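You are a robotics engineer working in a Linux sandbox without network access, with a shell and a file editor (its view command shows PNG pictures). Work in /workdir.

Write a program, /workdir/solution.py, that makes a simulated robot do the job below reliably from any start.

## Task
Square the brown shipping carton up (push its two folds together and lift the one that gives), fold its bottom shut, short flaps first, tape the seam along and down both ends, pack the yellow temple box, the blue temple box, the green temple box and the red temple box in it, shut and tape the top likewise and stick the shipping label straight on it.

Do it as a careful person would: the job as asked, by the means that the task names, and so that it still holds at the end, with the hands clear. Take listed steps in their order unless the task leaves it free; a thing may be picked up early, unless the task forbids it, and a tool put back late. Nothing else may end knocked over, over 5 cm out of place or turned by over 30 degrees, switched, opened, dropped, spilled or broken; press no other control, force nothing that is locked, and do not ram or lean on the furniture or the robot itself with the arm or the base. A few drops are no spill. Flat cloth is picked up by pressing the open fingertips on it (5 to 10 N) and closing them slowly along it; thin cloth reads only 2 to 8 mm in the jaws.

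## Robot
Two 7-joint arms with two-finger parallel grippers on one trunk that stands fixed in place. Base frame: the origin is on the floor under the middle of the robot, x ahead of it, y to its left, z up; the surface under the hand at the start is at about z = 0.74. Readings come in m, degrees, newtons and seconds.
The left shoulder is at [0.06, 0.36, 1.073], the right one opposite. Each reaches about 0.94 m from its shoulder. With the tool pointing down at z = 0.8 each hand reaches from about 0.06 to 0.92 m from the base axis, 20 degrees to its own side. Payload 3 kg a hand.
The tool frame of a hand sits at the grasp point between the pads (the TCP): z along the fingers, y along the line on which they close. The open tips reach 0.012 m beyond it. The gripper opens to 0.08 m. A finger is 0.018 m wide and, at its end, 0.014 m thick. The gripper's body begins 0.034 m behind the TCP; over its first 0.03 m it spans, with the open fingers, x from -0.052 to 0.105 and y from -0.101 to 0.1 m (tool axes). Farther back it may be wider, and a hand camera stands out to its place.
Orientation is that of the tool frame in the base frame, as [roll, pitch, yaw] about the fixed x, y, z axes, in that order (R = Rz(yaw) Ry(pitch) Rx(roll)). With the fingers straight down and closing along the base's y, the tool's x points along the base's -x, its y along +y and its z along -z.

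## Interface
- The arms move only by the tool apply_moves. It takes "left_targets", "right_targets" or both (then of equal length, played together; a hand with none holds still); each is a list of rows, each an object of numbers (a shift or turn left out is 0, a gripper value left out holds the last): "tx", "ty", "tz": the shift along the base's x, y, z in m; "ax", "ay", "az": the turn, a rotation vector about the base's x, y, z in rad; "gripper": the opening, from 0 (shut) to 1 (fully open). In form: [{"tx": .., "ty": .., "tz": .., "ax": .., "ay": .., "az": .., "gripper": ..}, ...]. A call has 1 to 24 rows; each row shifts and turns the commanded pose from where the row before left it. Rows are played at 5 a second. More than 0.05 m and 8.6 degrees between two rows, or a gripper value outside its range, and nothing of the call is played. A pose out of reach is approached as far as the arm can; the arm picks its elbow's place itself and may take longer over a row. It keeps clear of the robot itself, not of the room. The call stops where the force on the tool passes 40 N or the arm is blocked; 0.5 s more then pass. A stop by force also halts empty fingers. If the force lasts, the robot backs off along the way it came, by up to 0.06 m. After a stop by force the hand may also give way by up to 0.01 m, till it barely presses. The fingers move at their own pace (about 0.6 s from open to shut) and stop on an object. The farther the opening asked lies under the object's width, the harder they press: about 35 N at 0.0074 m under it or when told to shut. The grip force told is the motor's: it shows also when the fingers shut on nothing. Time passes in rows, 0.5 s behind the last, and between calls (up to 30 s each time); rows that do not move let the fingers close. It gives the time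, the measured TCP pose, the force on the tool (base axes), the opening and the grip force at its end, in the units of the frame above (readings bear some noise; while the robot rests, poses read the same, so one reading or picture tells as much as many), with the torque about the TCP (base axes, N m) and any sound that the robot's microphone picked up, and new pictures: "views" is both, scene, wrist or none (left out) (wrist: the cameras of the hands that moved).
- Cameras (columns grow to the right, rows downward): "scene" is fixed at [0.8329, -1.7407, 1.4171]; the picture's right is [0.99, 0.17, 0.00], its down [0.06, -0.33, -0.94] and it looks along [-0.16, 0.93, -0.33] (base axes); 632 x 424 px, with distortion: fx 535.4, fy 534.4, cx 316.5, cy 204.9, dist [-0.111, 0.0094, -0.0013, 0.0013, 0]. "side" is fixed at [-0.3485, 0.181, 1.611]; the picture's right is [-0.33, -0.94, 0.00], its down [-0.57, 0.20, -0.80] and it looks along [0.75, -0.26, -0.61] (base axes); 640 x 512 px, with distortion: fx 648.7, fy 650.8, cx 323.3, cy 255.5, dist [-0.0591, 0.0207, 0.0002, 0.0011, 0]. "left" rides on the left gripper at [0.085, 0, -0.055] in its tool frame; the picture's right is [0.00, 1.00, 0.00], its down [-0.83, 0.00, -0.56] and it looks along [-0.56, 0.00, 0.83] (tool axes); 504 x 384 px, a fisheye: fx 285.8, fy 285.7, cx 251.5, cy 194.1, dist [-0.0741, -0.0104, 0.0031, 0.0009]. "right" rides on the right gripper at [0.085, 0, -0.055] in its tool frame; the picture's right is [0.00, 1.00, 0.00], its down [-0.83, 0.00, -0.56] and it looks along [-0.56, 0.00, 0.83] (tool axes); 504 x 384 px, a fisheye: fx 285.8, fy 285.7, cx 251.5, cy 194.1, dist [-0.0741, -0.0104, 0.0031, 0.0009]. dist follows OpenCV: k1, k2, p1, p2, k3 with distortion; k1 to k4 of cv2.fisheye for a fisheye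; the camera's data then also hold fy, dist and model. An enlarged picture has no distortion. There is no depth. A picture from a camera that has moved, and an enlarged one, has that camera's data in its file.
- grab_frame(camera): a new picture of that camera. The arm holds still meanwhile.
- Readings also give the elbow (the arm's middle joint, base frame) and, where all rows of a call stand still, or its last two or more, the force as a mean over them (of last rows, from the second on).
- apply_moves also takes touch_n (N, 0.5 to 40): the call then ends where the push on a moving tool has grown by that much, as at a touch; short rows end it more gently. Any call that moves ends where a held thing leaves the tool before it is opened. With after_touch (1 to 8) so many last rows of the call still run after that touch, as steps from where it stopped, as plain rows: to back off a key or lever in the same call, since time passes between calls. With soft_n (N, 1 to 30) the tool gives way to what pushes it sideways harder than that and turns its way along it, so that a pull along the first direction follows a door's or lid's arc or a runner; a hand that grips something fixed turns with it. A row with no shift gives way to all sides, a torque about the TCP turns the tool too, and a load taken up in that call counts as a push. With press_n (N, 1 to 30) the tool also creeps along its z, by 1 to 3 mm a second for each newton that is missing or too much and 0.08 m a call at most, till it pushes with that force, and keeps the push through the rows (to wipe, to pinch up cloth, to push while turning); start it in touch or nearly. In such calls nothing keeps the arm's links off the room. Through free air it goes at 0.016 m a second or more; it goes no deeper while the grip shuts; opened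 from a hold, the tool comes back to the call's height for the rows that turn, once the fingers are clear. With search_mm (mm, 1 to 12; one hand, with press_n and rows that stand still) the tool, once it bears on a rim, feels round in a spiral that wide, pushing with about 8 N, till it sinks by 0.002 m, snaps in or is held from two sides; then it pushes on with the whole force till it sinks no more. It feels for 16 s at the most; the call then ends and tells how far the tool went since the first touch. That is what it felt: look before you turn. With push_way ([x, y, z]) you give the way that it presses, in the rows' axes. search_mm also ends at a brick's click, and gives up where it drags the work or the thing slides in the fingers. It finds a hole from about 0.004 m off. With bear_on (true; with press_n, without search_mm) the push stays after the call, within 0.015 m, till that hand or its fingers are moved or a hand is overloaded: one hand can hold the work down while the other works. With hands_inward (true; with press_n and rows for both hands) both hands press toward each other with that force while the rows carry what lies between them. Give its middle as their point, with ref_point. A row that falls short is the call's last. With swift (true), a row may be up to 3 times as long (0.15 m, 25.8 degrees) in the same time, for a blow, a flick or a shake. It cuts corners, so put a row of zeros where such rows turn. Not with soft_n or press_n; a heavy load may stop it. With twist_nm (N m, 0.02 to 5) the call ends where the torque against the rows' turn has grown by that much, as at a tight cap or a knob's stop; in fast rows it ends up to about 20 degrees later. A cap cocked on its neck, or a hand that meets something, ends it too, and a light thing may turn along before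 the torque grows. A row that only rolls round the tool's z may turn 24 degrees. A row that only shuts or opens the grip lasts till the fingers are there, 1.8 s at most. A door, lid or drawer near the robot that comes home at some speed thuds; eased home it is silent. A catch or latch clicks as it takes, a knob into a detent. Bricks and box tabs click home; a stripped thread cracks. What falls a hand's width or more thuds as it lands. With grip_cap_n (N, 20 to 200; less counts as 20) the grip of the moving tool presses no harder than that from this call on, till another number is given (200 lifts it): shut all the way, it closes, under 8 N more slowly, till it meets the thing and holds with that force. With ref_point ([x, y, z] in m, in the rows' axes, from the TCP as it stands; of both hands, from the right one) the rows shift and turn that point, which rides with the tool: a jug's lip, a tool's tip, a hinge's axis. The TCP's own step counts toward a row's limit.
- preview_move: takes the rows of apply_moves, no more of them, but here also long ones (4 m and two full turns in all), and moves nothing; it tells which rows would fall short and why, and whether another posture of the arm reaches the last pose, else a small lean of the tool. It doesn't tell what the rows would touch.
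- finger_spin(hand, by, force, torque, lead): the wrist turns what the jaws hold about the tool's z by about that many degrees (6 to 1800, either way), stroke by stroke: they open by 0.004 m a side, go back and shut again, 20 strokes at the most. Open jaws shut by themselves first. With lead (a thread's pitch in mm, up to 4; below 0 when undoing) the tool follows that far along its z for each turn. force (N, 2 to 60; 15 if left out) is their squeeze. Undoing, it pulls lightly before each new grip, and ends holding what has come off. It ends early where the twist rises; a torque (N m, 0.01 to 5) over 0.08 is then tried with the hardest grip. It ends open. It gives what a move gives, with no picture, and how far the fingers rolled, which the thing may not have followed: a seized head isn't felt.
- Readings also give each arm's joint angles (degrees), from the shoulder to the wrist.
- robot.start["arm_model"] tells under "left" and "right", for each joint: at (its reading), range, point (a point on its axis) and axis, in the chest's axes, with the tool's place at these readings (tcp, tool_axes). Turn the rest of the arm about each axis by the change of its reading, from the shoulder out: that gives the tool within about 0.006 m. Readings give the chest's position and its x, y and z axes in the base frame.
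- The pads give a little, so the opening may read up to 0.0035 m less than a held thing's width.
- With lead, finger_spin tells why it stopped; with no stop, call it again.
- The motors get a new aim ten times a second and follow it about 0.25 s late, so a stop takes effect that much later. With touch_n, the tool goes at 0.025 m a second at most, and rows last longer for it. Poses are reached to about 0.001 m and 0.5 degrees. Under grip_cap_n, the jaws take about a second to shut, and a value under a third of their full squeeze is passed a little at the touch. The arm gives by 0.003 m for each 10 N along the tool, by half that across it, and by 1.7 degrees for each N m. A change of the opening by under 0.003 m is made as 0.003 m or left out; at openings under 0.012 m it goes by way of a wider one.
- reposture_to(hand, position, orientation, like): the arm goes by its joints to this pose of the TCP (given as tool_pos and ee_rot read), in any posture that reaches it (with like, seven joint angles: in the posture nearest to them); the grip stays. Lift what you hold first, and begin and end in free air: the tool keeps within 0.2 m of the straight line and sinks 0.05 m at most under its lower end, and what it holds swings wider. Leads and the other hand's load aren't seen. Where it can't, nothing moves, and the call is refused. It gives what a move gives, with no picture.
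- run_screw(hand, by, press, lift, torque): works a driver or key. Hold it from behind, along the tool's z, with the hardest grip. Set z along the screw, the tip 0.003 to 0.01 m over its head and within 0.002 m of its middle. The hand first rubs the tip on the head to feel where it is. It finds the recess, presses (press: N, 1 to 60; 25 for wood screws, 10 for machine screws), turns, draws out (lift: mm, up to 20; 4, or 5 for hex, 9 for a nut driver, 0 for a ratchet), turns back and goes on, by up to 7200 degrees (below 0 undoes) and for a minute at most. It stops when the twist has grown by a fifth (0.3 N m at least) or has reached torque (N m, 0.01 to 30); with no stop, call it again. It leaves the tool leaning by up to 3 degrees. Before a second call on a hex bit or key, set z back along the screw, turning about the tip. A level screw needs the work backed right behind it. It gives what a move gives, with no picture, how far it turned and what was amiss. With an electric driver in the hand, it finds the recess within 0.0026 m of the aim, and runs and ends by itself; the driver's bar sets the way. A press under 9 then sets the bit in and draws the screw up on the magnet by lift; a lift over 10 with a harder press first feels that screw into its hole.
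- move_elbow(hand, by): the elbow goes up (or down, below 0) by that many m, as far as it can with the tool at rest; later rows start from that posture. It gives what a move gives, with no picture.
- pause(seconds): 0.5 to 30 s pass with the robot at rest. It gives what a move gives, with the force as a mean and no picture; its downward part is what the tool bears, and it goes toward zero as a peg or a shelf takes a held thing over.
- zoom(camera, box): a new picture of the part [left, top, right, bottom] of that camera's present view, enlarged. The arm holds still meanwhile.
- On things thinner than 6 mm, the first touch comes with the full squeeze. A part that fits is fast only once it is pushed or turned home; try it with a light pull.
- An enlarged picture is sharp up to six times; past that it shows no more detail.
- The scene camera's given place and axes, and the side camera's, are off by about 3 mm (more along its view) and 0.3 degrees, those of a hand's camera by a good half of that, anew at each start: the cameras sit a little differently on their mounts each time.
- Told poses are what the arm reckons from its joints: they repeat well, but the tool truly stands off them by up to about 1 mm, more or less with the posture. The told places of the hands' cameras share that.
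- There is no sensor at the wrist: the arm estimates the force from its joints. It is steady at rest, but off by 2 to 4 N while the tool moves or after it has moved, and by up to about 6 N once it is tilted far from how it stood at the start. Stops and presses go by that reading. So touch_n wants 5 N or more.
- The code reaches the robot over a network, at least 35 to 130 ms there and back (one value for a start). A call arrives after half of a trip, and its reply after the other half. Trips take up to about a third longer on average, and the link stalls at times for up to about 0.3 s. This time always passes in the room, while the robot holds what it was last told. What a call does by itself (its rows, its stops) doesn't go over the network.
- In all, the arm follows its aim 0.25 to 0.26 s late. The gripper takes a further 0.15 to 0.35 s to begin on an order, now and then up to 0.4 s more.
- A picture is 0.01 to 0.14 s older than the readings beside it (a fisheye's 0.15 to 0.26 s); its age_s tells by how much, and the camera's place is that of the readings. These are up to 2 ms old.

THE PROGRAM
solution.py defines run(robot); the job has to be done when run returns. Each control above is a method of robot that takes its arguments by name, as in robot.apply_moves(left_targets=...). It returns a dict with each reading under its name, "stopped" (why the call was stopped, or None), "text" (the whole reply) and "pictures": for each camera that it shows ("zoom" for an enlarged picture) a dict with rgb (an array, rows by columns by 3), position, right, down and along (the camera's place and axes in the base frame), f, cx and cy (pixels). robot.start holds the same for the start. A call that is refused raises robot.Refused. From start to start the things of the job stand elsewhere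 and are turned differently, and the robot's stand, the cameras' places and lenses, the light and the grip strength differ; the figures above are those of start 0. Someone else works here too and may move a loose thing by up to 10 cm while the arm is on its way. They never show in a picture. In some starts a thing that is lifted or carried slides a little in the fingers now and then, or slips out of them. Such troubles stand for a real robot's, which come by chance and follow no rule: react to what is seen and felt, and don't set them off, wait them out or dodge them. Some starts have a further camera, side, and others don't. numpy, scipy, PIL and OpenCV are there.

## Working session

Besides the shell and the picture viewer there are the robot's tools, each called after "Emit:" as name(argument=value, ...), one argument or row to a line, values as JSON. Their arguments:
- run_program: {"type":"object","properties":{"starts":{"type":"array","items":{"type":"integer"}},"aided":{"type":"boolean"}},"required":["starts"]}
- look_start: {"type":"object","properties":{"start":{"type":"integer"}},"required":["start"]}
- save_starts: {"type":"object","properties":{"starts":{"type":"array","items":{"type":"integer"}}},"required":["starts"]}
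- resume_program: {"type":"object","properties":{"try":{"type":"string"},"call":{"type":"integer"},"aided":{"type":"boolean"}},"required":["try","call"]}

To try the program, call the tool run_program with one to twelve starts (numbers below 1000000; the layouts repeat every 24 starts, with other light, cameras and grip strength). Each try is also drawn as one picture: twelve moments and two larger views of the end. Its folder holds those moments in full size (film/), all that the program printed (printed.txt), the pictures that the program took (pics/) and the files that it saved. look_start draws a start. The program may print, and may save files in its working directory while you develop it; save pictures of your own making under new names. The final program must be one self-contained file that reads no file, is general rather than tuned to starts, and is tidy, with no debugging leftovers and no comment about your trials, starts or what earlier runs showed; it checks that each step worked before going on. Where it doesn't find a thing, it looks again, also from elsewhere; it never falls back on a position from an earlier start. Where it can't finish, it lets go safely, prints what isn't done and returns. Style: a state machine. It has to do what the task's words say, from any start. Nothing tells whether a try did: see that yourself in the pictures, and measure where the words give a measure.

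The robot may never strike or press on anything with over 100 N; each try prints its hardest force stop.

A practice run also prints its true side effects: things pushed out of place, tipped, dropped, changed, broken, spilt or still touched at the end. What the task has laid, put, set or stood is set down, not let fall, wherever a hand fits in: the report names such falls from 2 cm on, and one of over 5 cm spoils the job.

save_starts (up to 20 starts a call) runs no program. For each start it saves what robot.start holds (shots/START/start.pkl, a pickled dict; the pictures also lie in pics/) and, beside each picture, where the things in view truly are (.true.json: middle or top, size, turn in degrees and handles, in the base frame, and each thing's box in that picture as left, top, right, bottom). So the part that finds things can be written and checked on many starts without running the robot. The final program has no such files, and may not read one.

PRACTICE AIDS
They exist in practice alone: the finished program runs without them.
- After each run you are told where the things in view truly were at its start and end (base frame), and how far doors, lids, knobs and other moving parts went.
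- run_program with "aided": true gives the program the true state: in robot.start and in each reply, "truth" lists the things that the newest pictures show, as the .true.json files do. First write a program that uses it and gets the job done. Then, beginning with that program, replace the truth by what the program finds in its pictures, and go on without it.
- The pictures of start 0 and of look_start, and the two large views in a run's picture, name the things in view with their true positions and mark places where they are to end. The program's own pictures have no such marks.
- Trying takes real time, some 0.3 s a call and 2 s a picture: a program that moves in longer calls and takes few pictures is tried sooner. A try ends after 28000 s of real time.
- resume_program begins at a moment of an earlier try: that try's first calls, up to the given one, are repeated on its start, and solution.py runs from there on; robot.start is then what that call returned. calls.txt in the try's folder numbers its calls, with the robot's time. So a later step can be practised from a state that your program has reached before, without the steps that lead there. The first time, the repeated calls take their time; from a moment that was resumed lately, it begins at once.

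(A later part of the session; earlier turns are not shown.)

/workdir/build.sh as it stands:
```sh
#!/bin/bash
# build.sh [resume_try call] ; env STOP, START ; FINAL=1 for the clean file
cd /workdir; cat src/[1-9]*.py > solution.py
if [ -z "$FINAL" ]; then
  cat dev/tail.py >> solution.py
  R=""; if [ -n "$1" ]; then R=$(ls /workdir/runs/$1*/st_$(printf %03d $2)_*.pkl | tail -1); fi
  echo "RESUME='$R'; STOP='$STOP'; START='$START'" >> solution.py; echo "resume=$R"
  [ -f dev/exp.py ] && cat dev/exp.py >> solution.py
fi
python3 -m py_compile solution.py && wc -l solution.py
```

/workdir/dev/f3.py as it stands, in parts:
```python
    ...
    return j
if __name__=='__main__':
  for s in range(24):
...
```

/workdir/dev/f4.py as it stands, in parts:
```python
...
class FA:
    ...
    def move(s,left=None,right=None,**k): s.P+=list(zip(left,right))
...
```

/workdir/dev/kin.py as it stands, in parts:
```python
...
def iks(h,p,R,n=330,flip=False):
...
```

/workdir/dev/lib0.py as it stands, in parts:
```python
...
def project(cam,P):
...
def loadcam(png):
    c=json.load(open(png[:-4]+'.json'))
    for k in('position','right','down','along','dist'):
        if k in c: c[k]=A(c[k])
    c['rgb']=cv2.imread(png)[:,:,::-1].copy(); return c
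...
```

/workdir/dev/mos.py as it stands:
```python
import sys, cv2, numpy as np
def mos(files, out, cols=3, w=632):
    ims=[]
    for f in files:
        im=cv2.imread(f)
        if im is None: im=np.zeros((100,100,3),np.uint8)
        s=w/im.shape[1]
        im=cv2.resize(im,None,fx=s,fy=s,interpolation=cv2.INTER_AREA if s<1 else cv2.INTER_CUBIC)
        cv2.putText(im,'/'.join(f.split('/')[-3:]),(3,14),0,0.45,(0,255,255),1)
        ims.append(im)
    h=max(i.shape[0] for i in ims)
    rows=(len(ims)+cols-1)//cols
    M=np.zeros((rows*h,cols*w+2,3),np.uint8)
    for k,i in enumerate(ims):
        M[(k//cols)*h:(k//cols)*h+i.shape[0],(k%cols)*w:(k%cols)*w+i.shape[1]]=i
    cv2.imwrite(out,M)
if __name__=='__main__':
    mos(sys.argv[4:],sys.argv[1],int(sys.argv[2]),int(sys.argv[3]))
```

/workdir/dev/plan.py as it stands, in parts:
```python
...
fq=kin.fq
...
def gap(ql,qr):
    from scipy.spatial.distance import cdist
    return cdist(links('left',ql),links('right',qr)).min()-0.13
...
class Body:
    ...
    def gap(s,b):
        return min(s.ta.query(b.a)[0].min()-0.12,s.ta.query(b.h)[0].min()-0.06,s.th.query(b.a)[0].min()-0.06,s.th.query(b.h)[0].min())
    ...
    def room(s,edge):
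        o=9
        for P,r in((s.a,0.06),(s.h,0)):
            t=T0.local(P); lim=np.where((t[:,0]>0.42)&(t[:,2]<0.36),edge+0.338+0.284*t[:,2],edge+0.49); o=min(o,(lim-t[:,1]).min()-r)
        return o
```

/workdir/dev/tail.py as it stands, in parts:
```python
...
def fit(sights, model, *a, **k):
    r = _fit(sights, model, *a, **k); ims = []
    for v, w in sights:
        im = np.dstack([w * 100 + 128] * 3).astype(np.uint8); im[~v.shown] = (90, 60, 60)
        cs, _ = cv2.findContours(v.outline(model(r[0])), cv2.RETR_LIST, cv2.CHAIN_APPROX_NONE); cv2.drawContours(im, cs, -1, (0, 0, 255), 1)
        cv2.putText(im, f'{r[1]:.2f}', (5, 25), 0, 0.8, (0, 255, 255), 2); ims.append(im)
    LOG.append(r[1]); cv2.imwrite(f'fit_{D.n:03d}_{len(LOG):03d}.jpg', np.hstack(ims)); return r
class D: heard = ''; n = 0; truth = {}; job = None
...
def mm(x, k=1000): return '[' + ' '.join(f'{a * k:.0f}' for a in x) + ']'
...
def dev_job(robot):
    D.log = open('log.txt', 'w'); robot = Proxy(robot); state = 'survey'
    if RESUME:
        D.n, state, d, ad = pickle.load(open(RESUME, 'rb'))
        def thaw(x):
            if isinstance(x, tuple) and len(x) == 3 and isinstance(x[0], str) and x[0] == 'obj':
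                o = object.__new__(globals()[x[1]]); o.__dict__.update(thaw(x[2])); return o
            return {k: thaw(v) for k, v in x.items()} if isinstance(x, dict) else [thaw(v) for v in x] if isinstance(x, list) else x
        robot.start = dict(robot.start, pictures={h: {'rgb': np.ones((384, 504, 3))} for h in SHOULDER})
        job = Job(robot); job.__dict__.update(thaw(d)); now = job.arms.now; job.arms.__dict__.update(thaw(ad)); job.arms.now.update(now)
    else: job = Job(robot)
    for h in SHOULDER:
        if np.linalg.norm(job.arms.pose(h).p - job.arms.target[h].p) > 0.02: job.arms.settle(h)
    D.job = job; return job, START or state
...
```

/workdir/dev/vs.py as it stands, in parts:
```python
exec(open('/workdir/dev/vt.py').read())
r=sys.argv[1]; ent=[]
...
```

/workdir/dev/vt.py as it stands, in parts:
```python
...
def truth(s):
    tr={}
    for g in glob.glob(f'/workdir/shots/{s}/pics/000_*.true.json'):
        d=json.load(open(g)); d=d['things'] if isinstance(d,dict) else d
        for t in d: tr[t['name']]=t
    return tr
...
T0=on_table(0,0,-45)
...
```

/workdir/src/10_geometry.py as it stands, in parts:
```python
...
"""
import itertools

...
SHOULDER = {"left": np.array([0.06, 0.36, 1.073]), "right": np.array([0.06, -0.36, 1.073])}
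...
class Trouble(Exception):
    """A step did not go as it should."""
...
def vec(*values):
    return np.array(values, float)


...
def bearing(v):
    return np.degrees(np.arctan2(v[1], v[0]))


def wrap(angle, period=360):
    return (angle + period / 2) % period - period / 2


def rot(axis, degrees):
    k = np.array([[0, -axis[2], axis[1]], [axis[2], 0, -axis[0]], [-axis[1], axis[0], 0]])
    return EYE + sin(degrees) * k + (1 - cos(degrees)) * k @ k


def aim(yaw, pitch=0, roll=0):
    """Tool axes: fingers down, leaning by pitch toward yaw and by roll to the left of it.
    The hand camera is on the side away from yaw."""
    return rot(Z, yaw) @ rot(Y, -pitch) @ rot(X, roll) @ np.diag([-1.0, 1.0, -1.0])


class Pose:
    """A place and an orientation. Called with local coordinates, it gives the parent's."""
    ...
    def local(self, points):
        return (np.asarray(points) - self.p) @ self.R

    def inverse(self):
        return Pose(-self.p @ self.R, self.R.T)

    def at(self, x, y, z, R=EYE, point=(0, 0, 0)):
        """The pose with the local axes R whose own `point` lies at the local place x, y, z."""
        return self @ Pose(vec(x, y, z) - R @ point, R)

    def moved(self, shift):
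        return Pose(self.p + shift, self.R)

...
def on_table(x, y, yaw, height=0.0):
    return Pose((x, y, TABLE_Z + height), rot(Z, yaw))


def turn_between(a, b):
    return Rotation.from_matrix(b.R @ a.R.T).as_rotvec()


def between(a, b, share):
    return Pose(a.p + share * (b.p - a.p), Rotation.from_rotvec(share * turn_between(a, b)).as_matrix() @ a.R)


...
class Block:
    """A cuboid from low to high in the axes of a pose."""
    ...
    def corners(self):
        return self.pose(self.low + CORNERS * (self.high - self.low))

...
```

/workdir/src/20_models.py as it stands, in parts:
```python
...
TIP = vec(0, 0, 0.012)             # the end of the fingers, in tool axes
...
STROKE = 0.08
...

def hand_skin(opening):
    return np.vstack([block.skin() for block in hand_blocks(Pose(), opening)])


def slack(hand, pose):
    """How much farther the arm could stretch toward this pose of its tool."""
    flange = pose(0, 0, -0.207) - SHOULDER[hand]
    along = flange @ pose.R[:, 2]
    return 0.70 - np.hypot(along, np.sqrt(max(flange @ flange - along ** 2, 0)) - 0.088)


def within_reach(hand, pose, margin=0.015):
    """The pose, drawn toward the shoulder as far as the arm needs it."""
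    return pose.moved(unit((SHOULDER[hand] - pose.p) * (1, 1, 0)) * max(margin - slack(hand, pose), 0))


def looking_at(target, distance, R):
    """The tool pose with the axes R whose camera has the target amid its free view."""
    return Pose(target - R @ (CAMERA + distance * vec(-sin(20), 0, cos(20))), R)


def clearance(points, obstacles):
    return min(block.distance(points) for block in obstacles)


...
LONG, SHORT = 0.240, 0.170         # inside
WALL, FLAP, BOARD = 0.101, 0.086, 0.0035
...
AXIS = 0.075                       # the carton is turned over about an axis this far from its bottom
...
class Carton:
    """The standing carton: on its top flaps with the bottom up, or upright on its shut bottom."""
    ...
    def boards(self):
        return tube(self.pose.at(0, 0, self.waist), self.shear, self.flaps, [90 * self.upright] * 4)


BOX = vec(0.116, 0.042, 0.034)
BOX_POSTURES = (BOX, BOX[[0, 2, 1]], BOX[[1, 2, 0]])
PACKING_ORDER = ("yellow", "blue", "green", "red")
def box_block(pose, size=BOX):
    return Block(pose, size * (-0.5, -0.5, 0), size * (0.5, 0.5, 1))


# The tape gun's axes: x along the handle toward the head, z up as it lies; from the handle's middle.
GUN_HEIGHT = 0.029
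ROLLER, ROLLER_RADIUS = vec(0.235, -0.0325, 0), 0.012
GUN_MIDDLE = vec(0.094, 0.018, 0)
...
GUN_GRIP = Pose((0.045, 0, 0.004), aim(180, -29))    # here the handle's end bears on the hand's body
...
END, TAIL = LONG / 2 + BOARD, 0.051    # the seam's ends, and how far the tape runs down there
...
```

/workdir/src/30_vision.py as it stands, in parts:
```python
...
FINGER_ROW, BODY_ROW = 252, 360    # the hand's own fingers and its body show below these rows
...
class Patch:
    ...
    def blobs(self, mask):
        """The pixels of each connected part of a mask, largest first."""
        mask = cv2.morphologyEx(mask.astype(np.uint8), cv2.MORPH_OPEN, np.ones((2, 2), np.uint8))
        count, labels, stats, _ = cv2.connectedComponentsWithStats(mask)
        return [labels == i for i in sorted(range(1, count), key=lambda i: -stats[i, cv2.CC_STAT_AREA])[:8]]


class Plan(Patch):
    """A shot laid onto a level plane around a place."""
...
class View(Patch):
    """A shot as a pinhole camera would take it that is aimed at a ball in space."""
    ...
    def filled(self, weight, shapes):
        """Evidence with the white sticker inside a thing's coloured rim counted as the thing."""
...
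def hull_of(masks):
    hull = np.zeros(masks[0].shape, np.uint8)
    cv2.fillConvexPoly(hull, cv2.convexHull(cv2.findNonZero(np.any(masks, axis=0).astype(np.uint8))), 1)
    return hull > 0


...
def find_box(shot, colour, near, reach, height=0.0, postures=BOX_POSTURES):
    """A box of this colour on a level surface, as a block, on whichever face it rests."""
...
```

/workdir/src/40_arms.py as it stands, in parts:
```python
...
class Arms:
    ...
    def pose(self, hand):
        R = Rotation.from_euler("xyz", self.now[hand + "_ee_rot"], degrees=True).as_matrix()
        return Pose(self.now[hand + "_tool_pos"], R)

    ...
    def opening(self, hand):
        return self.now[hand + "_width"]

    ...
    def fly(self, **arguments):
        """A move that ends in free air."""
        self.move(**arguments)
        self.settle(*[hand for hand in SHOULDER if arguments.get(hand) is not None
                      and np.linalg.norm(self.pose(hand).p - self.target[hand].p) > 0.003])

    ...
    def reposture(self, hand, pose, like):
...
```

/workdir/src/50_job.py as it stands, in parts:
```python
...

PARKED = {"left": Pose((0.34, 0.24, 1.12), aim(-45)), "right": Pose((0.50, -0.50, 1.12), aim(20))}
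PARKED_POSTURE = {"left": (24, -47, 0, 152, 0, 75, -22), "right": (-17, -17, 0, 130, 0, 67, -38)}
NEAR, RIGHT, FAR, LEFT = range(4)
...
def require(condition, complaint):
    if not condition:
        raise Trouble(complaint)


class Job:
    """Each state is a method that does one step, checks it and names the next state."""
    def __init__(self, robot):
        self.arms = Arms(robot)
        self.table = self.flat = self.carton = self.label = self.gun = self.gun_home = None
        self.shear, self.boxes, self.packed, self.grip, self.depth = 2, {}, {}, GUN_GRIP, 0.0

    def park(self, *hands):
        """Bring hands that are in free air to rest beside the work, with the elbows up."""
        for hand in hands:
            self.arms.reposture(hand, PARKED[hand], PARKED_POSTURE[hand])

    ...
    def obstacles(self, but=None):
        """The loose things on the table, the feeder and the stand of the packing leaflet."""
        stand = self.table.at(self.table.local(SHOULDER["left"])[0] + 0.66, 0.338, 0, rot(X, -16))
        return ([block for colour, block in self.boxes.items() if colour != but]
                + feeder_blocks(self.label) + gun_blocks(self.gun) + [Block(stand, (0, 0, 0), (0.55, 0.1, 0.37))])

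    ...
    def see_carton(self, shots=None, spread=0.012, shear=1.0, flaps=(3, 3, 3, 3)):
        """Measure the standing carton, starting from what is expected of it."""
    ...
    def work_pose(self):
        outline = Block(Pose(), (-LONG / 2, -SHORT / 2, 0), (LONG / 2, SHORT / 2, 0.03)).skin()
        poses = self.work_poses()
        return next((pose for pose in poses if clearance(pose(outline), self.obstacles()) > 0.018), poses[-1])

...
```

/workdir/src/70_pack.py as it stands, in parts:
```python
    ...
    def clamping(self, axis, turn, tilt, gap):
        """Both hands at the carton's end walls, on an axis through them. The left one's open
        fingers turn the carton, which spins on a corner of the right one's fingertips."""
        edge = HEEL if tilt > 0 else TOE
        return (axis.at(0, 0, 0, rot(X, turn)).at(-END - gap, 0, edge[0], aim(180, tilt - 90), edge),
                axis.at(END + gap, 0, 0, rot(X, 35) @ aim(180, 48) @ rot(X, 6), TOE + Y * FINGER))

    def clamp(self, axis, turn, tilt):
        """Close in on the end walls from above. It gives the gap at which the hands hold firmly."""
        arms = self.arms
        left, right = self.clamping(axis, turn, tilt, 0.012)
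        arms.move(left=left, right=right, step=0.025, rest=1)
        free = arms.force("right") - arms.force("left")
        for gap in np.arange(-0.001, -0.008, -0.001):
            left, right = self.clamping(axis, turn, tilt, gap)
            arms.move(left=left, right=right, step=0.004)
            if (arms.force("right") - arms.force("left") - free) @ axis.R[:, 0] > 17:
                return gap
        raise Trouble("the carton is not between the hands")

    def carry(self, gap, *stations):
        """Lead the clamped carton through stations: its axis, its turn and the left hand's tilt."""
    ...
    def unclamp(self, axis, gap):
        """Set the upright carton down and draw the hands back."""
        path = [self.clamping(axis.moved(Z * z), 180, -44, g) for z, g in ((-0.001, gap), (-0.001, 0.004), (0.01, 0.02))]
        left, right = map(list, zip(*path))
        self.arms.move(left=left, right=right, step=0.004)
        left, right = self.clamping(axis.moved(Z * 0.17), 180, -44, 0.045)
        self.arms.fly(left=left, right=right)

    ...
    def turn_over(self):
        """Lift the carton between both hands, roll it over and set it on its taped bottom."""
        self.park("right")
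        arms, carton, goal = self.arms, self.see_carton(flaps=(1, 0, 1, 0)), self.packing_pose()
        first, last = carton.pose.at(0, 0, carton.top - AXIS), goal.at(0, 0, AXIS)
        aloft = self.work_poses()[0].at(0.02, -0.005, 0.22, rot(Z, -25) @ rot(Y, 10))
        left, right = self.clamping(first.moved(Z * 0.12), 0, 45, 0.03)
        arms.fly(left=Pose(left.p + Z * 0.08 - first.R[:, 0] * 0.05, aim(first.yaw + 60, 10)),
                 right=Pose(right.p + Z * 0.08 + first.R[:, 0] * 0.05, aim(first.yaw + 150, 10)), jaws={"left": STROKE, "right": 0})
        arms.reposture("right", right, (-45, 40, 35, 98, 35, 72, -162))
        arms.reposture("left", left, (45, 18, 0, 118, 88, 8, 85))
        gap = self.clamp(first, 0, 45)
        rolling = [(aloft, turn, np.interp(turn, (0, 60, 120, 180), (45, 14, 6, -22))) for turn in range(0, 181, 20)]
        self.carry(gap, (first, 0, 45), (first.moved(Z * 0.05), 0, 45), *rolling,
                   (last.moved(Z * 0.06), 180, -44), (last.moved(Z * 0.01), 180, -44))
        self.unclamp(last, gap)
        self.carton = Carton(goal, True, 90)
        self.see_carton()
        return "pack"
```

Emit:
resume_program(
  try="054_start4",
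  call=142,
  aided=true,
)

```text
start 4: the program ran to its end; ended at 361 s after 28 calls; force stops 0; side effects: none; picture: runs/056_start4/film.png
truly, at the start (base frame, m): brown shipping carton middle [0.63, -0.195, 0.742], turned -51.0 degrees; yellow temple box middle [0.438, -0.14, 0.757], turned 46.0 degrees; brown shipping carton inside top [0.595, -0.223, 0.828], turned -51.0 degrees; blue temple box middle [0.366, -0.04, 0.757], turned 153.0 degrees; green temple box middle [0.527, -0.033, 0.757], turned 39.0 degrees; red temple box middle [0.476, 0.018, 0.757], turned -125.0 degrees; shipping label middle [0.616, 0.08, 0.815], turned -42.0 degrees; brown shipping carton front bottom flap middle [0.556, -0.254, 0.742], turned to 0.0 degrees (shut 90.0, open 0.0); brown shipping carton left bottom flap middle [0.538, -0.224, 0.749], turned to 0.0 degrees (shut 90.0, open 0.0); brown shipping carton back bottom flap middle [0.663, -0.386, 0.752], turned to 0.0 degrees (shut 90.0, open 0.0); brown shipping carton right bottom flap middle [0.688, -0.411, 0.745], turned to -0.0 degrees (shut 90.0, open 0.0); label feeder middle [0.633, 0.099, 0.777], turned -42.0 degrees; brown shipping carton left wall middle [0.608, -0.168, 0.749], turned to 2.0 degrees (shut 90.0, open 0.0); brown shipping carton back wall middle [0.736, -0.328, 0.752], turned to 178.0 degrees (shut 90.0, open 0.0); brown shipping carton right wall middle [0.758, -0.355, 0.745], turned to 2.0 degrees (shut 90.0, open 0.0); brown shipping carton left top flap middle [0.678, -0.111, 0.749], turned to 0.0 degrees (shut 90.0, open 0.0)
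truly, at the end (base frame, m): brown shipping carton middle [0.744, -0.304, 0.792], turned -81.0 degrees; yellow temple box middle [0.438, -0.14, 0.757], turned 46.0 degrees; brown shipping carton inside top [0.659, -0.317, 0.748], turned -81.0 degrees; blue temple box middle [0.366, -0.04, 0.757], turned 153.0 degrees; green temple box middle [0.527, -0.033, 0.757], turned 39.0 degrees; red temple box middle [0.476, 0.018, 0.757], turned -125.0 degrees; shipping label middle [0.616, 0.08, 0.815], turned -42.0 degrees; brown shipping carton back top flap middle [0.575, -0.337, 0.886], turned to 1.1 degrees (shut 90.0, open 0.0); brown shipping carton left top flap middle [0.64, -0.2, 0.882], turned to -1.0 degrees (shut 90.0, open 0.0); brown shipping carton right top flap middle [0.679, -0.44, 0.882], turned to 0.6 degrees (shut 90.0, open 0.0); brown shipping carton front top flap middle [0.744, -0.304, 0.886], turned to 0.7 degrees (shut 90.0, open 0.0); brown shipping carton back wall middle [0.574, -0.337, 0.793], turned to 92.2 degrees (shut 90.0, open 0.0); brown shipping carton left wall middle [0.64, -0.2, 0.792], turned to 87.8 degrees (shut 90.0, open 0.0); brown shipping carton right wall middle [0.679, -0.441, 0.792], turned to 87.8 degrees (shut 90.0, open 0.0); brown shipping carton back bottom flap middle [0.617, -0.331, 0.742], turned to 89.9 degrees (shut 90.0, open 0.0); brown shipping carton right bottom flap middle [0.67, -0.398, 0.746], turned to 89.9 degrees (shut 90.0, open 0.0)
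truly, parts that move: brown shipping carton front bottom flap turns from 90 (shut) to 0 (open) degrees: 0 at the start, 0 to 90.2 on the way, 90.2 at the end; brown shipping carton left bottom flap turns from 90 (shut) to 0 (open) degrees: 0 at the start, 0 to 90 on the way, 89.9 at the end; brown shipping carton back bottom flap turns from 90 (shut) to 0 (open) degrees: 0 at the start, 0 to 90.1 on the way, 89.9 at the end; brown shipping carton right bottom flap turns from 90 (shut) to 0 (open) degrees: -0 at the start, -0 to 90 on the way, 89.9 at the end; brown shipping carton left wall turns from 90 (shut) to 0 (open) degrees: 2 at the start, 2 to 87.8 on the way, 87.8 at the end; brown shipping carton back wall turns from 90 (shut) to 0 (open) degrees: 178 at the start, 92.2 to 178 on the way, 92.2 at the end; brown shipping carton right wall turns from 90 (shut) to 0 (open) degrees: 2 at the start, 2 to 87.8 on the way, 87.8 at the end; brown shipping carton left top flap turns from 90 (shut) to 0 (open) degrees: 0 at the start, -1.1 to 0 on the way, -1 at the end
142 turn_over t=309 real=0
  146 see d[-0 -2] y-57.1 sh88 fl[90 90 90 90] s0.80 err[1 -1] 0.1 Kb90 Fb90 Lb90 Lw88 Rb90 
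gap -0.004
  156 clamped  l[-137 -0 125] F[-9 -2 2] w80 e3 r[141 8 124] F[10 4 0] w0 e5
158 dF [13 4 2] lag [44 2 4] [-34 6 -6] [48 27 -8 100 49 37 100] [-2 -86 26]
160 dF [12 3 1] lag [45 -9 1] [-44 18 -9] [35 27 4 110 128 44 -50] [-3 -55 -69]
163 dF [9 -2 1] lag [37 -10 -0] [-36 28 -8] [48 27 -9 104 92 40 -117] [-3 83 -42]
165 dF [11 -2 2] lag [31 -16 7] [-38 18 -4] [51 52 -10 84 86 30 -105] [-1 88 -33]
  170 see d[-3 11] y-80.5 sh92 fl[1 0 4 3] s0.67 err[3 -2] -0.5 Kb90 Lb90 Lw88 Rb90 
170 end pack real=53
```

```bash
cd /workdir/runs/056_start4; ls pics | grep png; python3 /workdir/dev/mos.py /workdir/dev/m.png 3 520 $(ls pics/*zoom*.png) $(ls pics/*scene*.png) $(ls pics/*right*.png | tail -1)
```

```text
183_left.png
184_right.png
185_left.png
186_zoom.png
197_scene.png
199_scene.png
202_scene.png
204_scene.png
208_left.png
209_right.png
```

View /workdir/dev/m.png

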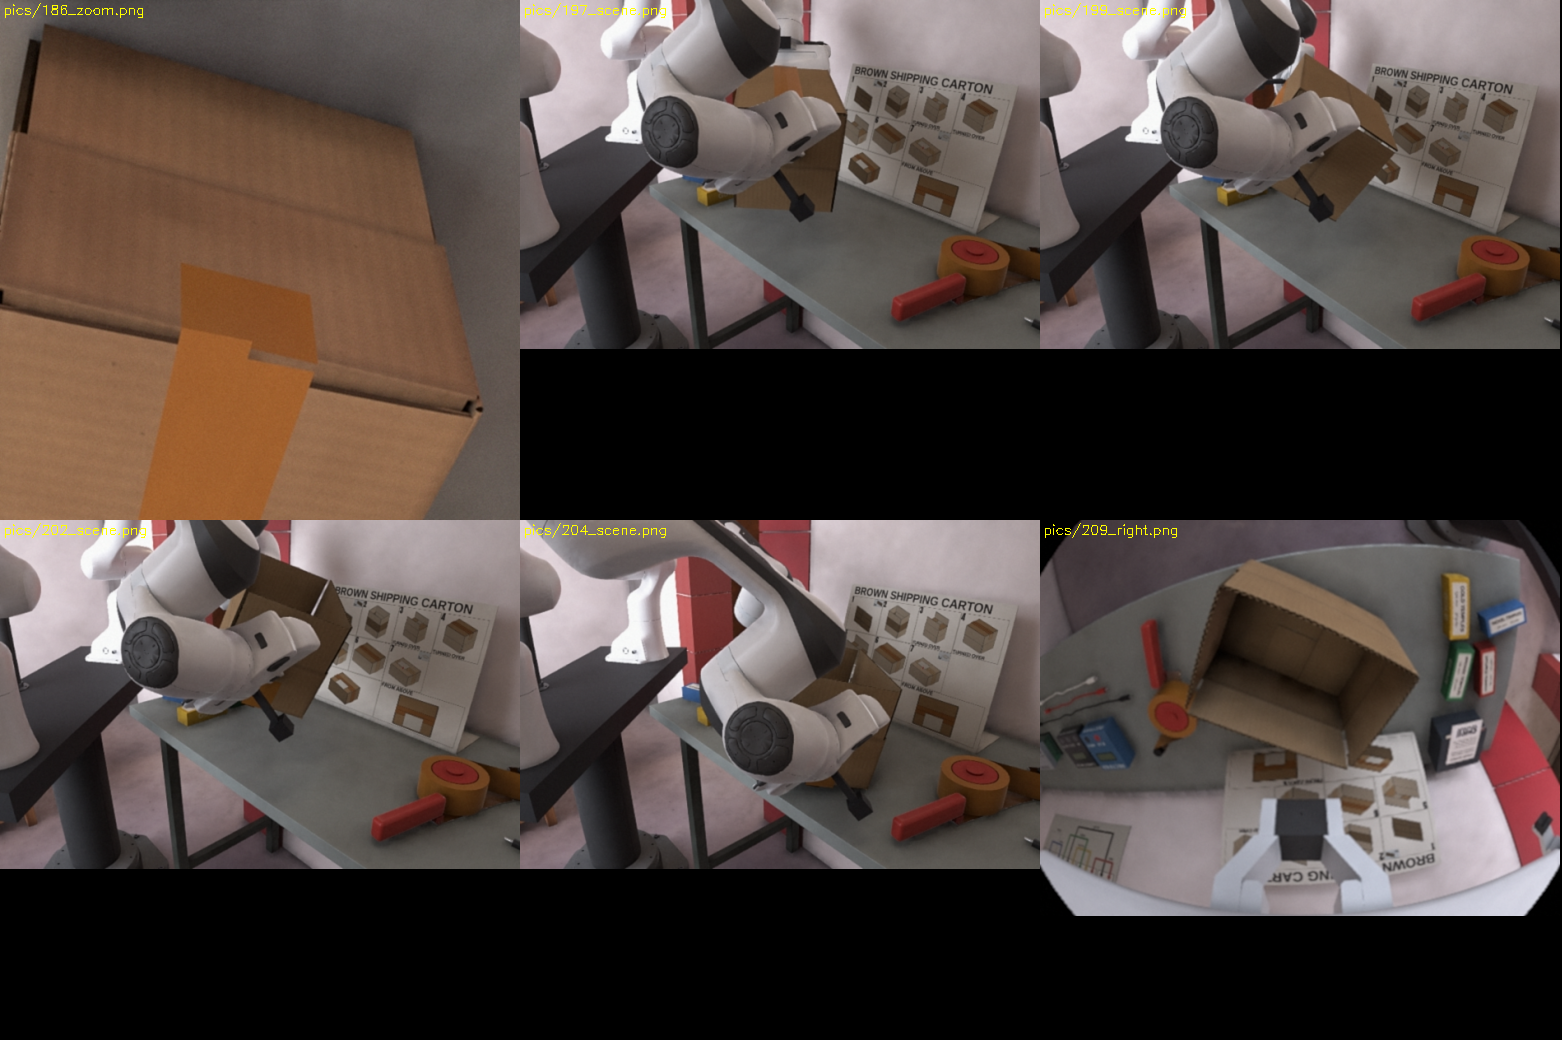

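```bash
cd /workdir
cat > dev/w1.py <<'EOF'
exec(open("/workdir/dev/vt.py").read())
import lib0
def wall(picfile,K,top,side,white=None):
    c=loadcam(picfile); y,z=np.meshgrid(np.arange(-0.1,0.1,0.0005),np.arange(0.01,-0.11,-0.0005))
    P=K(np.dstack([side*END+0*y,y*side,top+z]).reshape(-1,3)); uv=lib0.project(c,P).reshape(y.shape+(2,)).astype(np.float32)
    im=cv2.remap(np.ascontiguousarray(c['rgb'][...,::-1]).astype(np.uint8),uv[...,0],uv[...,1],cv2.INTER_LINEAR)
    for k in range(0,11,2): cv2.line(im,(0,20+k*20),(30,20+k*20),(255,255,255)); cv2.putText(im,str(k*10),(32,24+k*20),0,0.4,(255,255,255))
    return im
if __name__=='__main__':
    K=on_table(0.595,-0.26,-57.1)
    cv2.imwrite('/workdir/dev/m.png',np.hstack([wall('/workdir/runs/056_start4/pics/'+f,K,0.189,-1) for f in('186_zoom.png','185_left.png')]))
EOF
python3 dev/w1.py
```

```text
(no output)
```

View /workdir/dev/m.png

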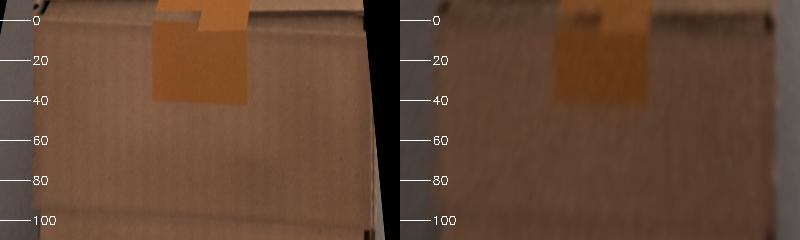

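```bash
cd /workdir; cat > dev/q1.py <<'EOF'
exec(open("/workdir/dev/plan.py").read())
def up(h,p):
    Q=kin.iks(h,p.p,p.R); Q=Q[np.abs(Q[:,0])<100]; return Q[np.abs(Q[:,2]).argmin()]
for P in (PARKED['left'],Pose((0.28,0.27,1.14),aim(-45)),Pose((0.28,0.27,1.2),aim(-45,20)),Pose((0.26,0.28,1.12),aim(-20))):
    ql=up('left',P); bl=Body('left',ql,0.08); o=f"{T0.local(P.p).round(2)} {fq(ql)} room{bl.room(0.05):.3f}"
    for u,v in((0.27,0.43),(0.28,0.25),(0.2,0.4)):
        for z in(0.03,0.25):
            o+=' '+'/'.join(f"{bl.gap(Body('right',up('right',T0.at(u,v,z,aim(y))),0.08))*1000:.0f}" for y in(20,90,160))
    print(o)
EOF
python3 dev/q1.py
```

```text
[0.07 0.41 0.38] [24 -47 -0 152 -0 75 -22] room0.029 92/92/93 30/31/31 171/171/172 124/102/128 63/64/62 -15/-15/-16
[0.01 0.39 0.4 ] [23 -62 -0 156 -0 85 -23] room0.050 151/152/152 86/86/86 205/205/206 158/159/159 112/113/111 43/43/42
[0.01 0.39 0.46] [14 -74 0 157 11 80 -32] room0.050 184/184/185 115/115/116 234/235/235 174/174/175 151/152/150 70/70/69
[-0.01  0.38  0.38] [21 -68 0 161 0 86 1] room0.054 129/130/130 92/92/93 195/196/196 153/138/154 92/92/91 29/30/28
```

```bash
cd /workdir; python3 - <<'EOF'
p='/workdir/src/50_job.py'; s=open(p).read()
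s=s.replace("Pose((0.34, 0.24, 1.12), aim(-45))","Pose((0.30, 0.26, 1.14), aim(-45))").replace("(24, -47, 0, 152, 0, 75, -22)","(23, -57, 0, 155, 0, 82, -22)")
open(p,'w').write(s)
p='/workdir/src/20_models.py'; s=open(p).read()
s=s.replace("BOX_POSTURES = (BOX, BOX[[0, 2, 1]], BOX[[1, 2, 0]])","BOX_POSTURES = (BOX, BOX[[0, 2, 1]])")
s=s.replace('''

# The tape gun's axes''','''

def box_grip(block, end=0, offset=0.008, pitch=0):
    """The hand across a box, a little off its middle: box and hand then fit the carton together."""
    return block.pose.at(0, 0, 0, rot(Z, end)).at(offset, 0, block.high[2] - 0.006, aim(0, pitch))


# The tape gun's axes''')
open(p,'w').write(s)
p='/workdir/src/70_pack.py'; s=open(p).read()
s=s.replace('''        self.see_carton()
        return "pack"
''','''        self.see_carton()
        self.park("left", "right")
        return "pick_box"

    # ---- packing

    def swing_to(self, goal, **options):
        """Lead the right hand, fingers down, to a goal; it turns the way that its wrist allows."""
        start = self.arms.target["right"]
        middle = (start.p + goal.p) / 2
        yaw = bearing(middle - SHOULDER["right"]) + 45 + (wrist_spin(start) + wrist_spin(goal)) / 2
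        detour = np.degrees(np.linalg.norm(turn_between(start, goal))) > 90
        self.arms.fly(right=[Pose(middle, aim(yaw))] * int(detour) + [goal], turn=8, rest=1, **options)

    def next_colour(self):
        return next(colour for colour in PACKING_ORDER if colour in self.boxes)

    def see_boxes(self, shot, reach):
        """Measure the boxes on the table that a shot shows. It gives their colours."""
        found = {colour: find_box(shot, colour, block.pose.p, reach) for colour, block in self.boxes.items()}
        found = {colour: block for colour, block in found.items() if block}
        self.boxes.update(found)
        return list(found)

    def look_for_box(self, colour):
        """Look where the box was, and then over the table. False if it lies in the carton."""
        middle = self.carton.pose.p
        places = [(self.boxes[colour].pose.p, 0.33)] + [(middle + self.table.R @ vec(x, y, 0), 0.42) for x, y in
                                                        ((-0.25, 0.05), (-0.1, 0.17), (0.15, 0), (-0.1, -0.05))]
        for place, distance in places:
            view = looking_at(place, distance, aim(bearing(place - SHOULDER["right"]), -5))
            self.swing_to(within_reach("right", view), jaws={"right": STROKE})
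            self.boxes[colour] = box_block(on_table(*place[:2], 0))
            if colour in self.see_boxes(self.arms.shot("right"), 0.26):
                return True
            if place is places[0][0] and colour in self.look_inside():
                return False
        raise Trouble(f"the {colour} box can't be seen")

    def room_for(self, colour, grip):
        """How freely the hand stands at a grip on a box."""
        others = self.obstacles(but=colour) + self.carton.boards()
        skin = hand_skin(2 * self.boxes[colour].high[1] + 0.012)
        if slack("right", grip.moved(Z * 0.1)) < 0.01 or abs(wrist_spin(grip)) > 150:
            return -1.0
        return min(clearance(grip.moved(Z * z)(skin), others) for z in (0, 0.04))

    def best_grip(self, colour):
        """The grip for packing a box; failing that, the freest one. Also whether it is the former."""
        block = self.boxes[colour]

        def worth(grip):
            return min(self.room_for(colour, grip), 0.012) - 1e-5 * abs(wrist_spin(grip))

        grip = max((box_grip(block, end) for end in (0, 180)), key=worth)
        if worth(grip) > 0.002:
            return grip, True
        return max((box_grip(block, end, offset, pitch) for offset in (0, -0.015, 0.015, -0.03, 0.03, -0.04, 0.04)
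                    for pitch in (0, -20, 20) for end in (0, 180)), key=worth), False

    def pick_box(self):
        """Find the next box, look again from right above it, grip it and lift it."""
        arms, colour = self.arms, self.next_colour()
        if not self.look_for_box(colour):
            return self.note_packed(colour)
        for _ in range(3):
            planned = self.boxes[colour].pose
            self.swing_to(self.best_grip(colour)[0].moved(Z * 0.1))
            require(colour in self.see_boxes(arms.shot("right"), 0.18), f"the {colour} box has gone")
            grip, final = self.best_grip(colour)
            if np.linalg.norm(self.boxes[colour].pose.p - planned.p) < 0.012 and (grip.R * arms.target["right"].R).sum() > 2.7:
                break
        else:
            raise Trouble(f"the {colour} box keeps moving")
        block = self.boxes[colour]
        arms.move(right=grip.moved(Z * 0.03), jaws={"right": 2 * block.high[1] + 0.012}, step=0.025, rest=1)
        require(not arms.move(right=grip, step=0.005, touch_n=9), f"a finger meets something at the {colour} box")
        arms.grip(right=0)
        arms.move(right=grip.moved(Z * 0.05), step=0.015)
        require(abs(arms.opening("right") - 2 * block.high[1]) < 0.006, f"the {colour} box is not in the jaws")
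        self.held = Block(grip.inverse() @ block.pose, block.low, block.high)
        return "place_box" if final else "shift_box"

    def shift_box(self):
        """Set the held box down at a free place nearby, to grip it anew."""
        arms, colour = self.arms, self.next_colour()
        old, others = self.boxes[colour].pose, self.obstacles(but=colour) + self.carton.boards()
        places = [self.table.at(x, y, 0, rot(Z, 90 + wrap(old.yaw - self.table.yaw - 90 + 90, 360) // 180 * 180))
                  for x in self.table.local(self.carton.pose.p)[0] - np.arange(0.24, 0.4, 0.03) for y in np.arange(0.09, 0.25, 0.03)]

        def worth(place):
            block = Block(place, self.held.low, self.held.high)
            room = min(0.015, clearance(block.skin(), others), self.room_for(colour, place @ self.held.pose.inverse()),
                       max(self.room_for(colour, box_grip(block, end)) for end in (0, 180)))
            return room - 0.02 * np.linalg.norm(place.p - old.p)

        place = max(places, key=worth)
        down = place @ self.held.pose.inverse()
        self.swing_to(down.moved(Z * 0.06))
        arms.move(right=down.moved(Z * 0.015), step=0.02)
        arms.move(right=down, step=0.005, touch_n=7)
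        arms.grip(right=2 * self.held.high[1] + 0.012)
        arms.fly(right=down.moved(Z * 0.12))
        self.boxes[colour] = Block(place, self.held.low, self.held.high)
        return "pick_box"

    def over_carton(self):
        """The right hand's pose for looking straight down into the open carton."""
        return looking_at(self.carton.pose(0, 0, self.carton.crease + FLAP), 0.24, aim(self.carton.pose.yaw + 90, -20))

    def look_inside(self):
        """For each box in the carton, from where to where it lies along the seam."""
        self.swing_to(self.over_carton())
        shot = self.arms.shot("right")
        plan = Plan(shot, self.see_carton([shot], flaps=(1, 1, 1, 1)).pose(0, 0, 0.041), 0.16)
        place, spans = self.carton.pose.local(plan.points), {}
        inside = (np.abs(place[..., 0]) < LONG / 2 + 0.01) & (np.abs(place[..., 1]) < SHORT / 2 + 0.01)
        for colour in PACKING_ORDER:
            parts = [blob for blob in plan.blobs((plan.evidence(colour) > 0.3) & inside) if blob.sum() > 25]
            if parts and hull_of(parts).sum() * plan.CELL ** 2 > 0.002:
                spans[colour] = np.percentile(place[np.any(parts, axis=0)][:, 0], (1, 99))
        return spans

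    def see_held_box(self, shot, colour):
        """Measure how the box sits in the jaws: it may slide and tilt between the pads."""
        hand, held = self.arms.pose("right"), self.held

        def seat(q):
            return Block(hand.at(q[0], 0, q[1], rot(Y, q[2])) @ held.pose, held.low, held.high)

        view = View(shot, hand(0.03, 0, 0), 0.065)
        evidence = view.filled(view.evidence(colour), [Block(seat((0, 0, 0)).pose, held.low - 0.012, held.high + 0.012).corners()])
        found, score = fit([(view, evidence)], lambda q: [seat(q).corners()], np.zeros(3), (0.006, 0.003, 4), rounds=16)
        require(score > 0.4, f"the {colour} box sits badly in the jaws")
        self.held = Block(hand.inverse() @ seat(found).pose, held.low, held.high)
        return seat(found)

    def inside(self, x, z, lean=0, y=0.029, pitch=0):
        """The right hand's fingertips in the carton, leaning to the right; the hand just fits."""
        return self.carton.pose.at(x, y, z, rot(Y, -lean) @ aim(90, pitch), TIP)

    def entering(self):
        """The way in between the flaps: the hand's back goes first and makes room for its camera."""
        rim = self.carton.crease + FLAP
        return [self.inside(0, rim + z, 0, y, pitch) for y, z, pitch in
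                ((0.0165, 0.045, -8), (0.0165, -0.056, -8), (0.027, -0.064, -8), (0.029, -0.083, -2))]

    def place_box(self):
        """Lower the box into the carton and lean it on the rim of a short bottom flap."""
        arms, colour = self.arms, self.next_colour()
        side, view = (-1, 1)[len(self.packed) % 2], self.over_carton()
        arms.move(right=between(arms.target["right"], Pose(view.p, arms.target["right"].R), 0.15).moved(Z * 0.17), step=0.03)
        self.swing_to(view, step=0.03)
        shot = arms.shot("right", BODY_ROW)
        block = self.see_held_box(shot, colour)
        if not -0.054 < self.held.corners()[:, 0].min() < -0.038:
            return "shift_box"
        shot.hiding.append(Block(block.pose, block.low - 0.002, block.high + 0.002).corners())
        shot.last_row = FINGER_ROW
        self.see_carton([shot], flaps=(1, 1, 1, 1))
        floor = BOARD + self.held.corners()[:, 2].max() - TIP[2] + 0.004
        entering = self.entering()
        arms.move(right=entering[0], step=0.03)
        require(not arms.move(right=entering[1:] + [self.inside(side * 0.025, 0.07, side * 10)], step=0.005, touch_n=9),
                "the hand does not pass between the flaps")
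        arms.move(right=self.inside(side * 0.025, floor, side * 10), step=0.005, touch_n=8)
        arms.grip(right=2 * self.held.high[1] + 0.008)
        arms.move(right=self.inside(side * 0.023, 0.058, side * 8), step=0.015)
        if len(self.packed) < 3:
            self.push_aside(side, len(self.packed) < 2)
        arms.move(right=[self.inside(0, 0.075), self.inside(0, 0.225)], step=0.025)
        require(colour in self.look_inside(), f"the {colour} box is not in the carton")
        return self.note_packed(colour)

    def push_aside(self, side, to_the_wall):
        """Come down beside the box and push it on with the shut fingers, or farther by opening them."""
        arms = self.arms
        arms.move(right=self.inside(-side * 0.02, 0.058, -side * 6, 0.027), jaws={"right": 0}, step=0.015, rest=1)
        if not arms.move(right=self.inside(-side * 0.02, 0.021, -side * 6, 0.027), step=0.005, touch_n=8):
            arms.move(right=self.inside(side * 0.02, 0.021, side * 6, 0.027), step=0.008)
            if to_the_wall:
                arms.grip(right=STROKE)
            arms.move(right=self.inside(side * 0.014, 0.03, side * 3), step=0.008)

    def note_packed(self, colour):
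        self.packed.append(colour)
        del self.boxes[colour]
        return "pick_box" if self.boxes else "bring_back"

    def bring_back(self):
        """Slide the packed carton between both hands to where they can fold and tape it."""
        arms, carton = self.arms, self.see_carton()
        first, last = carton.pose.at(0, 0, AXIS), self.work_pose().at(0, 0, AXIS)
        left, right = self.clamping(first.moved(Z * 0.17), 180, -44, 0.045)
        self.approach_ends(left, right, (45, 35, -10, 100, 70, 35, -100))
        gap = self.clamp(first, 180, -44)
        self.carry(gap, (first, 180, -44), (last, 180, -44))
        self.unclamp(last, gap)
        self.carton = Carton(last.moved(-Z * AXIS), True, carton.shear, carton.flaps)
        self.see_carton()
        return "fold_short_flaps"
''')
old=s[s.index("        arms.fly(left=Pose(left.p + Z * 0.08"):s.index("        gap = self.clamp(first, 0, 45)")]
s=s.replace(old,'''        arms.fly(left=Pose(left.p + Z * 0.08 - first.R[:, 0] * 0.05, aim(first.yaw + 60, 10)))
        self.approach_ends(left, right, (45, 18, 0, 118, 88, 8, 85))
''')
s=s.replace('''    def clamp(self''','''    def approach_ends(self, left, right, posture):
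        """Bring both hands into their postures for clamping, high over the carton's ends."""
        arms, along = self.arms, self.carton.pose.R[:, 0]
        arms.fly(left=arms.target["left"], jaws={"left": STROKE, "right": 0},
                 right=Pose(right.p + Z * 0.08 + along * 0.05, aim(bearing(along) + 150, 10)))
        arms.reposture("right", right, (-45, 40, 35, 98, 35, 72, -162))
        arms.reposture("left", left, posture)

    def clamp(self''')
open(p,'w').write(s)
p='/workdir/src/20_models.py'; s=open(p).read()
s=s.replace('''def within_reach(''','''def wrist_spin(pose):
    """How far the right hand, fingers down, is turned from the middle of its wrist's range."""
    return wrap(bearing(-pose.R[:, 0]) - bearing(pose.p - SHOULDER["right"]) - 45)


def within_reach(''')
s=s.replace('''def hand_skin(opening):''','''@functools.cache
def hand_skin(opening):''')
open(p,'w').write(s)
p='/workdir/src/10_geometry.py'; s=open(p).read()
s=s.replace("import itertools","import functools\nimport itertools")
open(p,'w').write(s)
p='/workdir/src/50_job.py'; s=open(p).read()
s=s.replace("self.shear, self.boxes, self.packed, self.grip, self.depth = 2, {}, {}, GUN_GRIP, 0.0","self.shear, self.boxes, self.packed, self.held, self.grip, self.depth = 2, {}, [], None, GUN_GRIP, 0.0")
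open(p,'w').write(s)
p='/workdir/dev/tail.py'; s=open(p).read()
s=s.replace("job.arms.now.update(now)\n","job.arms.now.update(now); job.packed = list(job.packed)\n")
s+='''_sb = Job.see_boxes
def sb(s, shot, reach):
    r = _sb(s, shot, reach); o = ''
    for c in r:
        t = D.truth.get(c + ' temple box'); b = s.boxes[c]
        o += f" {c[0]}{'N' * (b.high[2] > 0.04)}" + (f"{mm(b.pose.local(t['centre'])[:2])}{wrap(t['yaw'] - b.pose.yaw, 180):.0f}" if t and t['n'] >= D.n - 1 else '')
    print(f"  {D.n} boxes{o}", flush=True); return r
Job.see_boxes = sb
_hb = Job.see_held_box
def hb(s, shot, c):
    try: return _hb(s, shot, c)
    finally:
        t = D.truth.get(c + ' temple box'); h = s.held
        print(f"  {D.n} held c{mm(h.pose(0, 0, h.high[2] / 2))} tilt{np.degrees(np.arcsin(h.pose.R[0, 2])):.0f} s{LOG[-1]:.2f} w{s.arms.opening('right') * 1000:.0f}", f"true{mm(s.arms.pose('right').local(t['centre']))}" if t and t['n'] >= D.n - 1 else '', flush=True)
Job.see_held_box = hb
_li = Job.look_inside
def li(s):
    r = _li(s); K = s.carton.pose
    print(f"  {D.n} inside", ' '.join(c[0] + mm(v) for c, v in r.items()), '| true', ' '.join(f"{c[0]}{mm(K.local(t['centre']))}{wrap(t['yaw'] - K.yaw - 90, 180):.0f}" for c in r for t in [D.truth.get(c + ' temple box')] if t and t['n'] >= D.n - 1), flush=True); return r
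Job.look_inside = li
'''
open(p,'w').write(s)
EOF
cat > dev/exp.py <<'EOF'
def pack(s): s.park('left', 'right'); return 'pick_box'
Job.pack = pack
EOF
STOP=bring_back ./build.sh 056 170
```

```text
resume=/workdir/runs/056_start4/st_170_pack.pkl
1568 solution.py
```

Emit:
resume_program(
  try="056_start4",
  call=170,
  aided=true,
)

```text
start 4: the program crashed; ended at 369 s after 4 calls; force stops 0; side effects: none; picture: runs/057_start4/film.png
truly, at the start (base frame, m): brown shipping carton middle [0.63, -0.195, 0.742], turned -51.0 degrees; yellow temple box middle [0.438, -0.14, 0.757], turned 46.0 degrees; brown shipping carton inside top [0.595, -0.223, 0.828], turned -51.0 degrees; blue temple box middle [0.366, -0.04, 0.757], turned 153.0 degrees; green temple box middle [0.527, -0.033, 0.757], turned 39.0 degrees; red temple box middle [0.476, 0.018, 0.757], turned -125.0 degrees; shipping label middle [0.616, 0.08, 0.815], turned -42.0 degrees; brown shipping carton front bottom flap middle [0.556, -0.254, 0.742], turned to 0.0 degrees (shut 90.0, open 0.0); brown shipping carton left bottom flap middle [0.538, -0.224, 0.749], turned to 0.0 degrees (shut 90.0, open 0.0); brown shipping carton back bottom flap middle [0.663, -0.386, 0.752], turned to 0.0 degrees (shut 90.0, open 0.0); brown shipping carton right bottom flap middle [0.688, -0.411, 0.745], turned to -0.0 degrees (shut 90.0, open 0.0); label feeder middle [0.633, 0.099, 0.777], turned -42.0 degrees; brown shipping carton left wall middle [0.608, -0.168, 0.749], turned to 2.0 degrees (shut 90.0, open 0.0); brown shipping carton back wall middle [0.736, -0.328, 0.752], turned to 178.0 degrees (shut 90.0, open 0.0); brown shipping carton right wall middle [0.758,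 -0.355, 0.745], turned to 2.0 degrees (shut 90.0, open 0.0); brown shipping carton left top flap middle [0.678, -0.111, 0.749], turned to 0.0 degrees (shut 90.0, open 0.0)
truly, at the end (base frame, m): brown shipping carton middle [0.744, -0.304, 0.792], turned -81.0 degrees; yellow temple box middle [0.438, -0.14, 0.757], turned 46.0 degrees; blue temple box middle [0.366, -0.04, 0.757], turned 153.0 degrees; green temple box middle [0.527, -0.033, 0.757], turned 39.0 degrees; red temple box middle [0.476, 0.018, 0.757], turned -125.0 degrees; shipping label middle [0.616, 0.08, 0.815], turned -42.0 degrees; brown shipping carton left top flap middle [0.64, -0.2, 0.882], turned to -1.0 degrees (shut 90.0, open 0.0); brown shipping carton back top flap middle [0.575, -0.337, 0.886], turned to 1.1 degrees (shut 90.0, open 0.0); brown shipping carton left wall middle [0.64, -0.2, 0.792], turned to 87.8 degrees (shut 90.0, open 0.0); brown shipping carton back wall middle [0.574, -0.337, 0.793], turned to 92.2 degrees (shut 90.0, open 0.0); brown shipping carton left bottom flap middle [0.648, -0.243, 0.746], turned to 89.9 degrees (shut 90.0, open 0.0); brown shipping carton back bottom flap middle [0.617, -0.331, 0.742], turned to 89.9 degrees (shut 90.0, open 0.0); brown shipping carton front top flap middle [0.744, -0.304, 0.886], turned to 0.7 degrees (shut 90.0, open 0.0); label feeder middle [0.633, 0.099, 0.777], turned -42.0 degrees; brown shipping carton right top flap middle [0.679, -0.44, 0.882], turned to 0.6 degrees (shut 90.0, open 0.0); brown shipping carton front bottom flap middle [0.702, -0.311, 0.742], turned to 90.2 degrees (shut 90.0, open 0.0)
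truly, parts that move: brown shipping carton front bottom flap turns from 90 (shut) to 0 (open) degrees: 0 at the start, 0 to 90.2 on the way, 90.2 at the end; brown shipping carton left bottom flap turns from 90 (shut) to 0 (open) degrees: 0 at the start, 0 to 90 on the way, 89.9 at the end; brown shipping carton back bottom flap turns from 90 (shut) to 0 (open) degrees: 0 at the start, 0 to 90.1 on the way, 89.9 at the end; brown shipping carton right bottom flap turns from 90 (shut) to 0 (open) degrees: -0 at the start, -0 to 90 on the way, 89.9 at the end; brown shipping carton left wall turns from 90 (shut) to 0 (open) degrees: 2 at the start, 2 to 87.8 on the way, 87.8 at the end; brown shipping carton back wall turns from 90 (shut) to 0 (open) degrees: 178 at the start, 92.2 to 178 on the way, 92.2 at the end; brown shipping carton right wall turns from 90 (shut) to 0 (open) degrees: 2 at the start, 2 to 87.8 on the way, 87.8 at the end; brown shipping carton left top flap turns from 90 (shut) to 0 (open) degrees: 0 at the start, -1.1 to 0 on the way, -1 at the end
170 pack t=361 real=0
172 pick_box t=366 real=3
Traceback (most recent call last):
  File "solution.py", line 1512, in run
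    try: state = getattr(job, state)()
                 ~~~~~~~~~~~~~~~~~~~^^
  File "solution.py", line 1297, in pick_box
    if not self.look_for_box(colour):
           ~~~~~~~~~~~~~~~~~^^^^^^^^
  File "solution.py", line 1267, in look_for_box
    if colour in self.see_boxes(self.arms.shot("right"), 0.26):
                 ~~~~~~~~~~~~~~^^^^^^^^^^^^^^^^^^^^^^^^^^^^^^^
  File "solution.py", line 1551, in sb
    o += f" {c[0]}{'N' * (b.high[2] > 0.04)}" + (f"{mm(b.pose.local(t['centre'])[:2])}{wrap(t['yaw'] - b.pose.yaw, 180):.0f}" if t and t['n'] >= D.n - 1 else '')
                   ~~~~^~~~~~~~~~~~~~~~~~~~
TypeError: can't multiply sequence by non-int of type 'numpy.bool'
```

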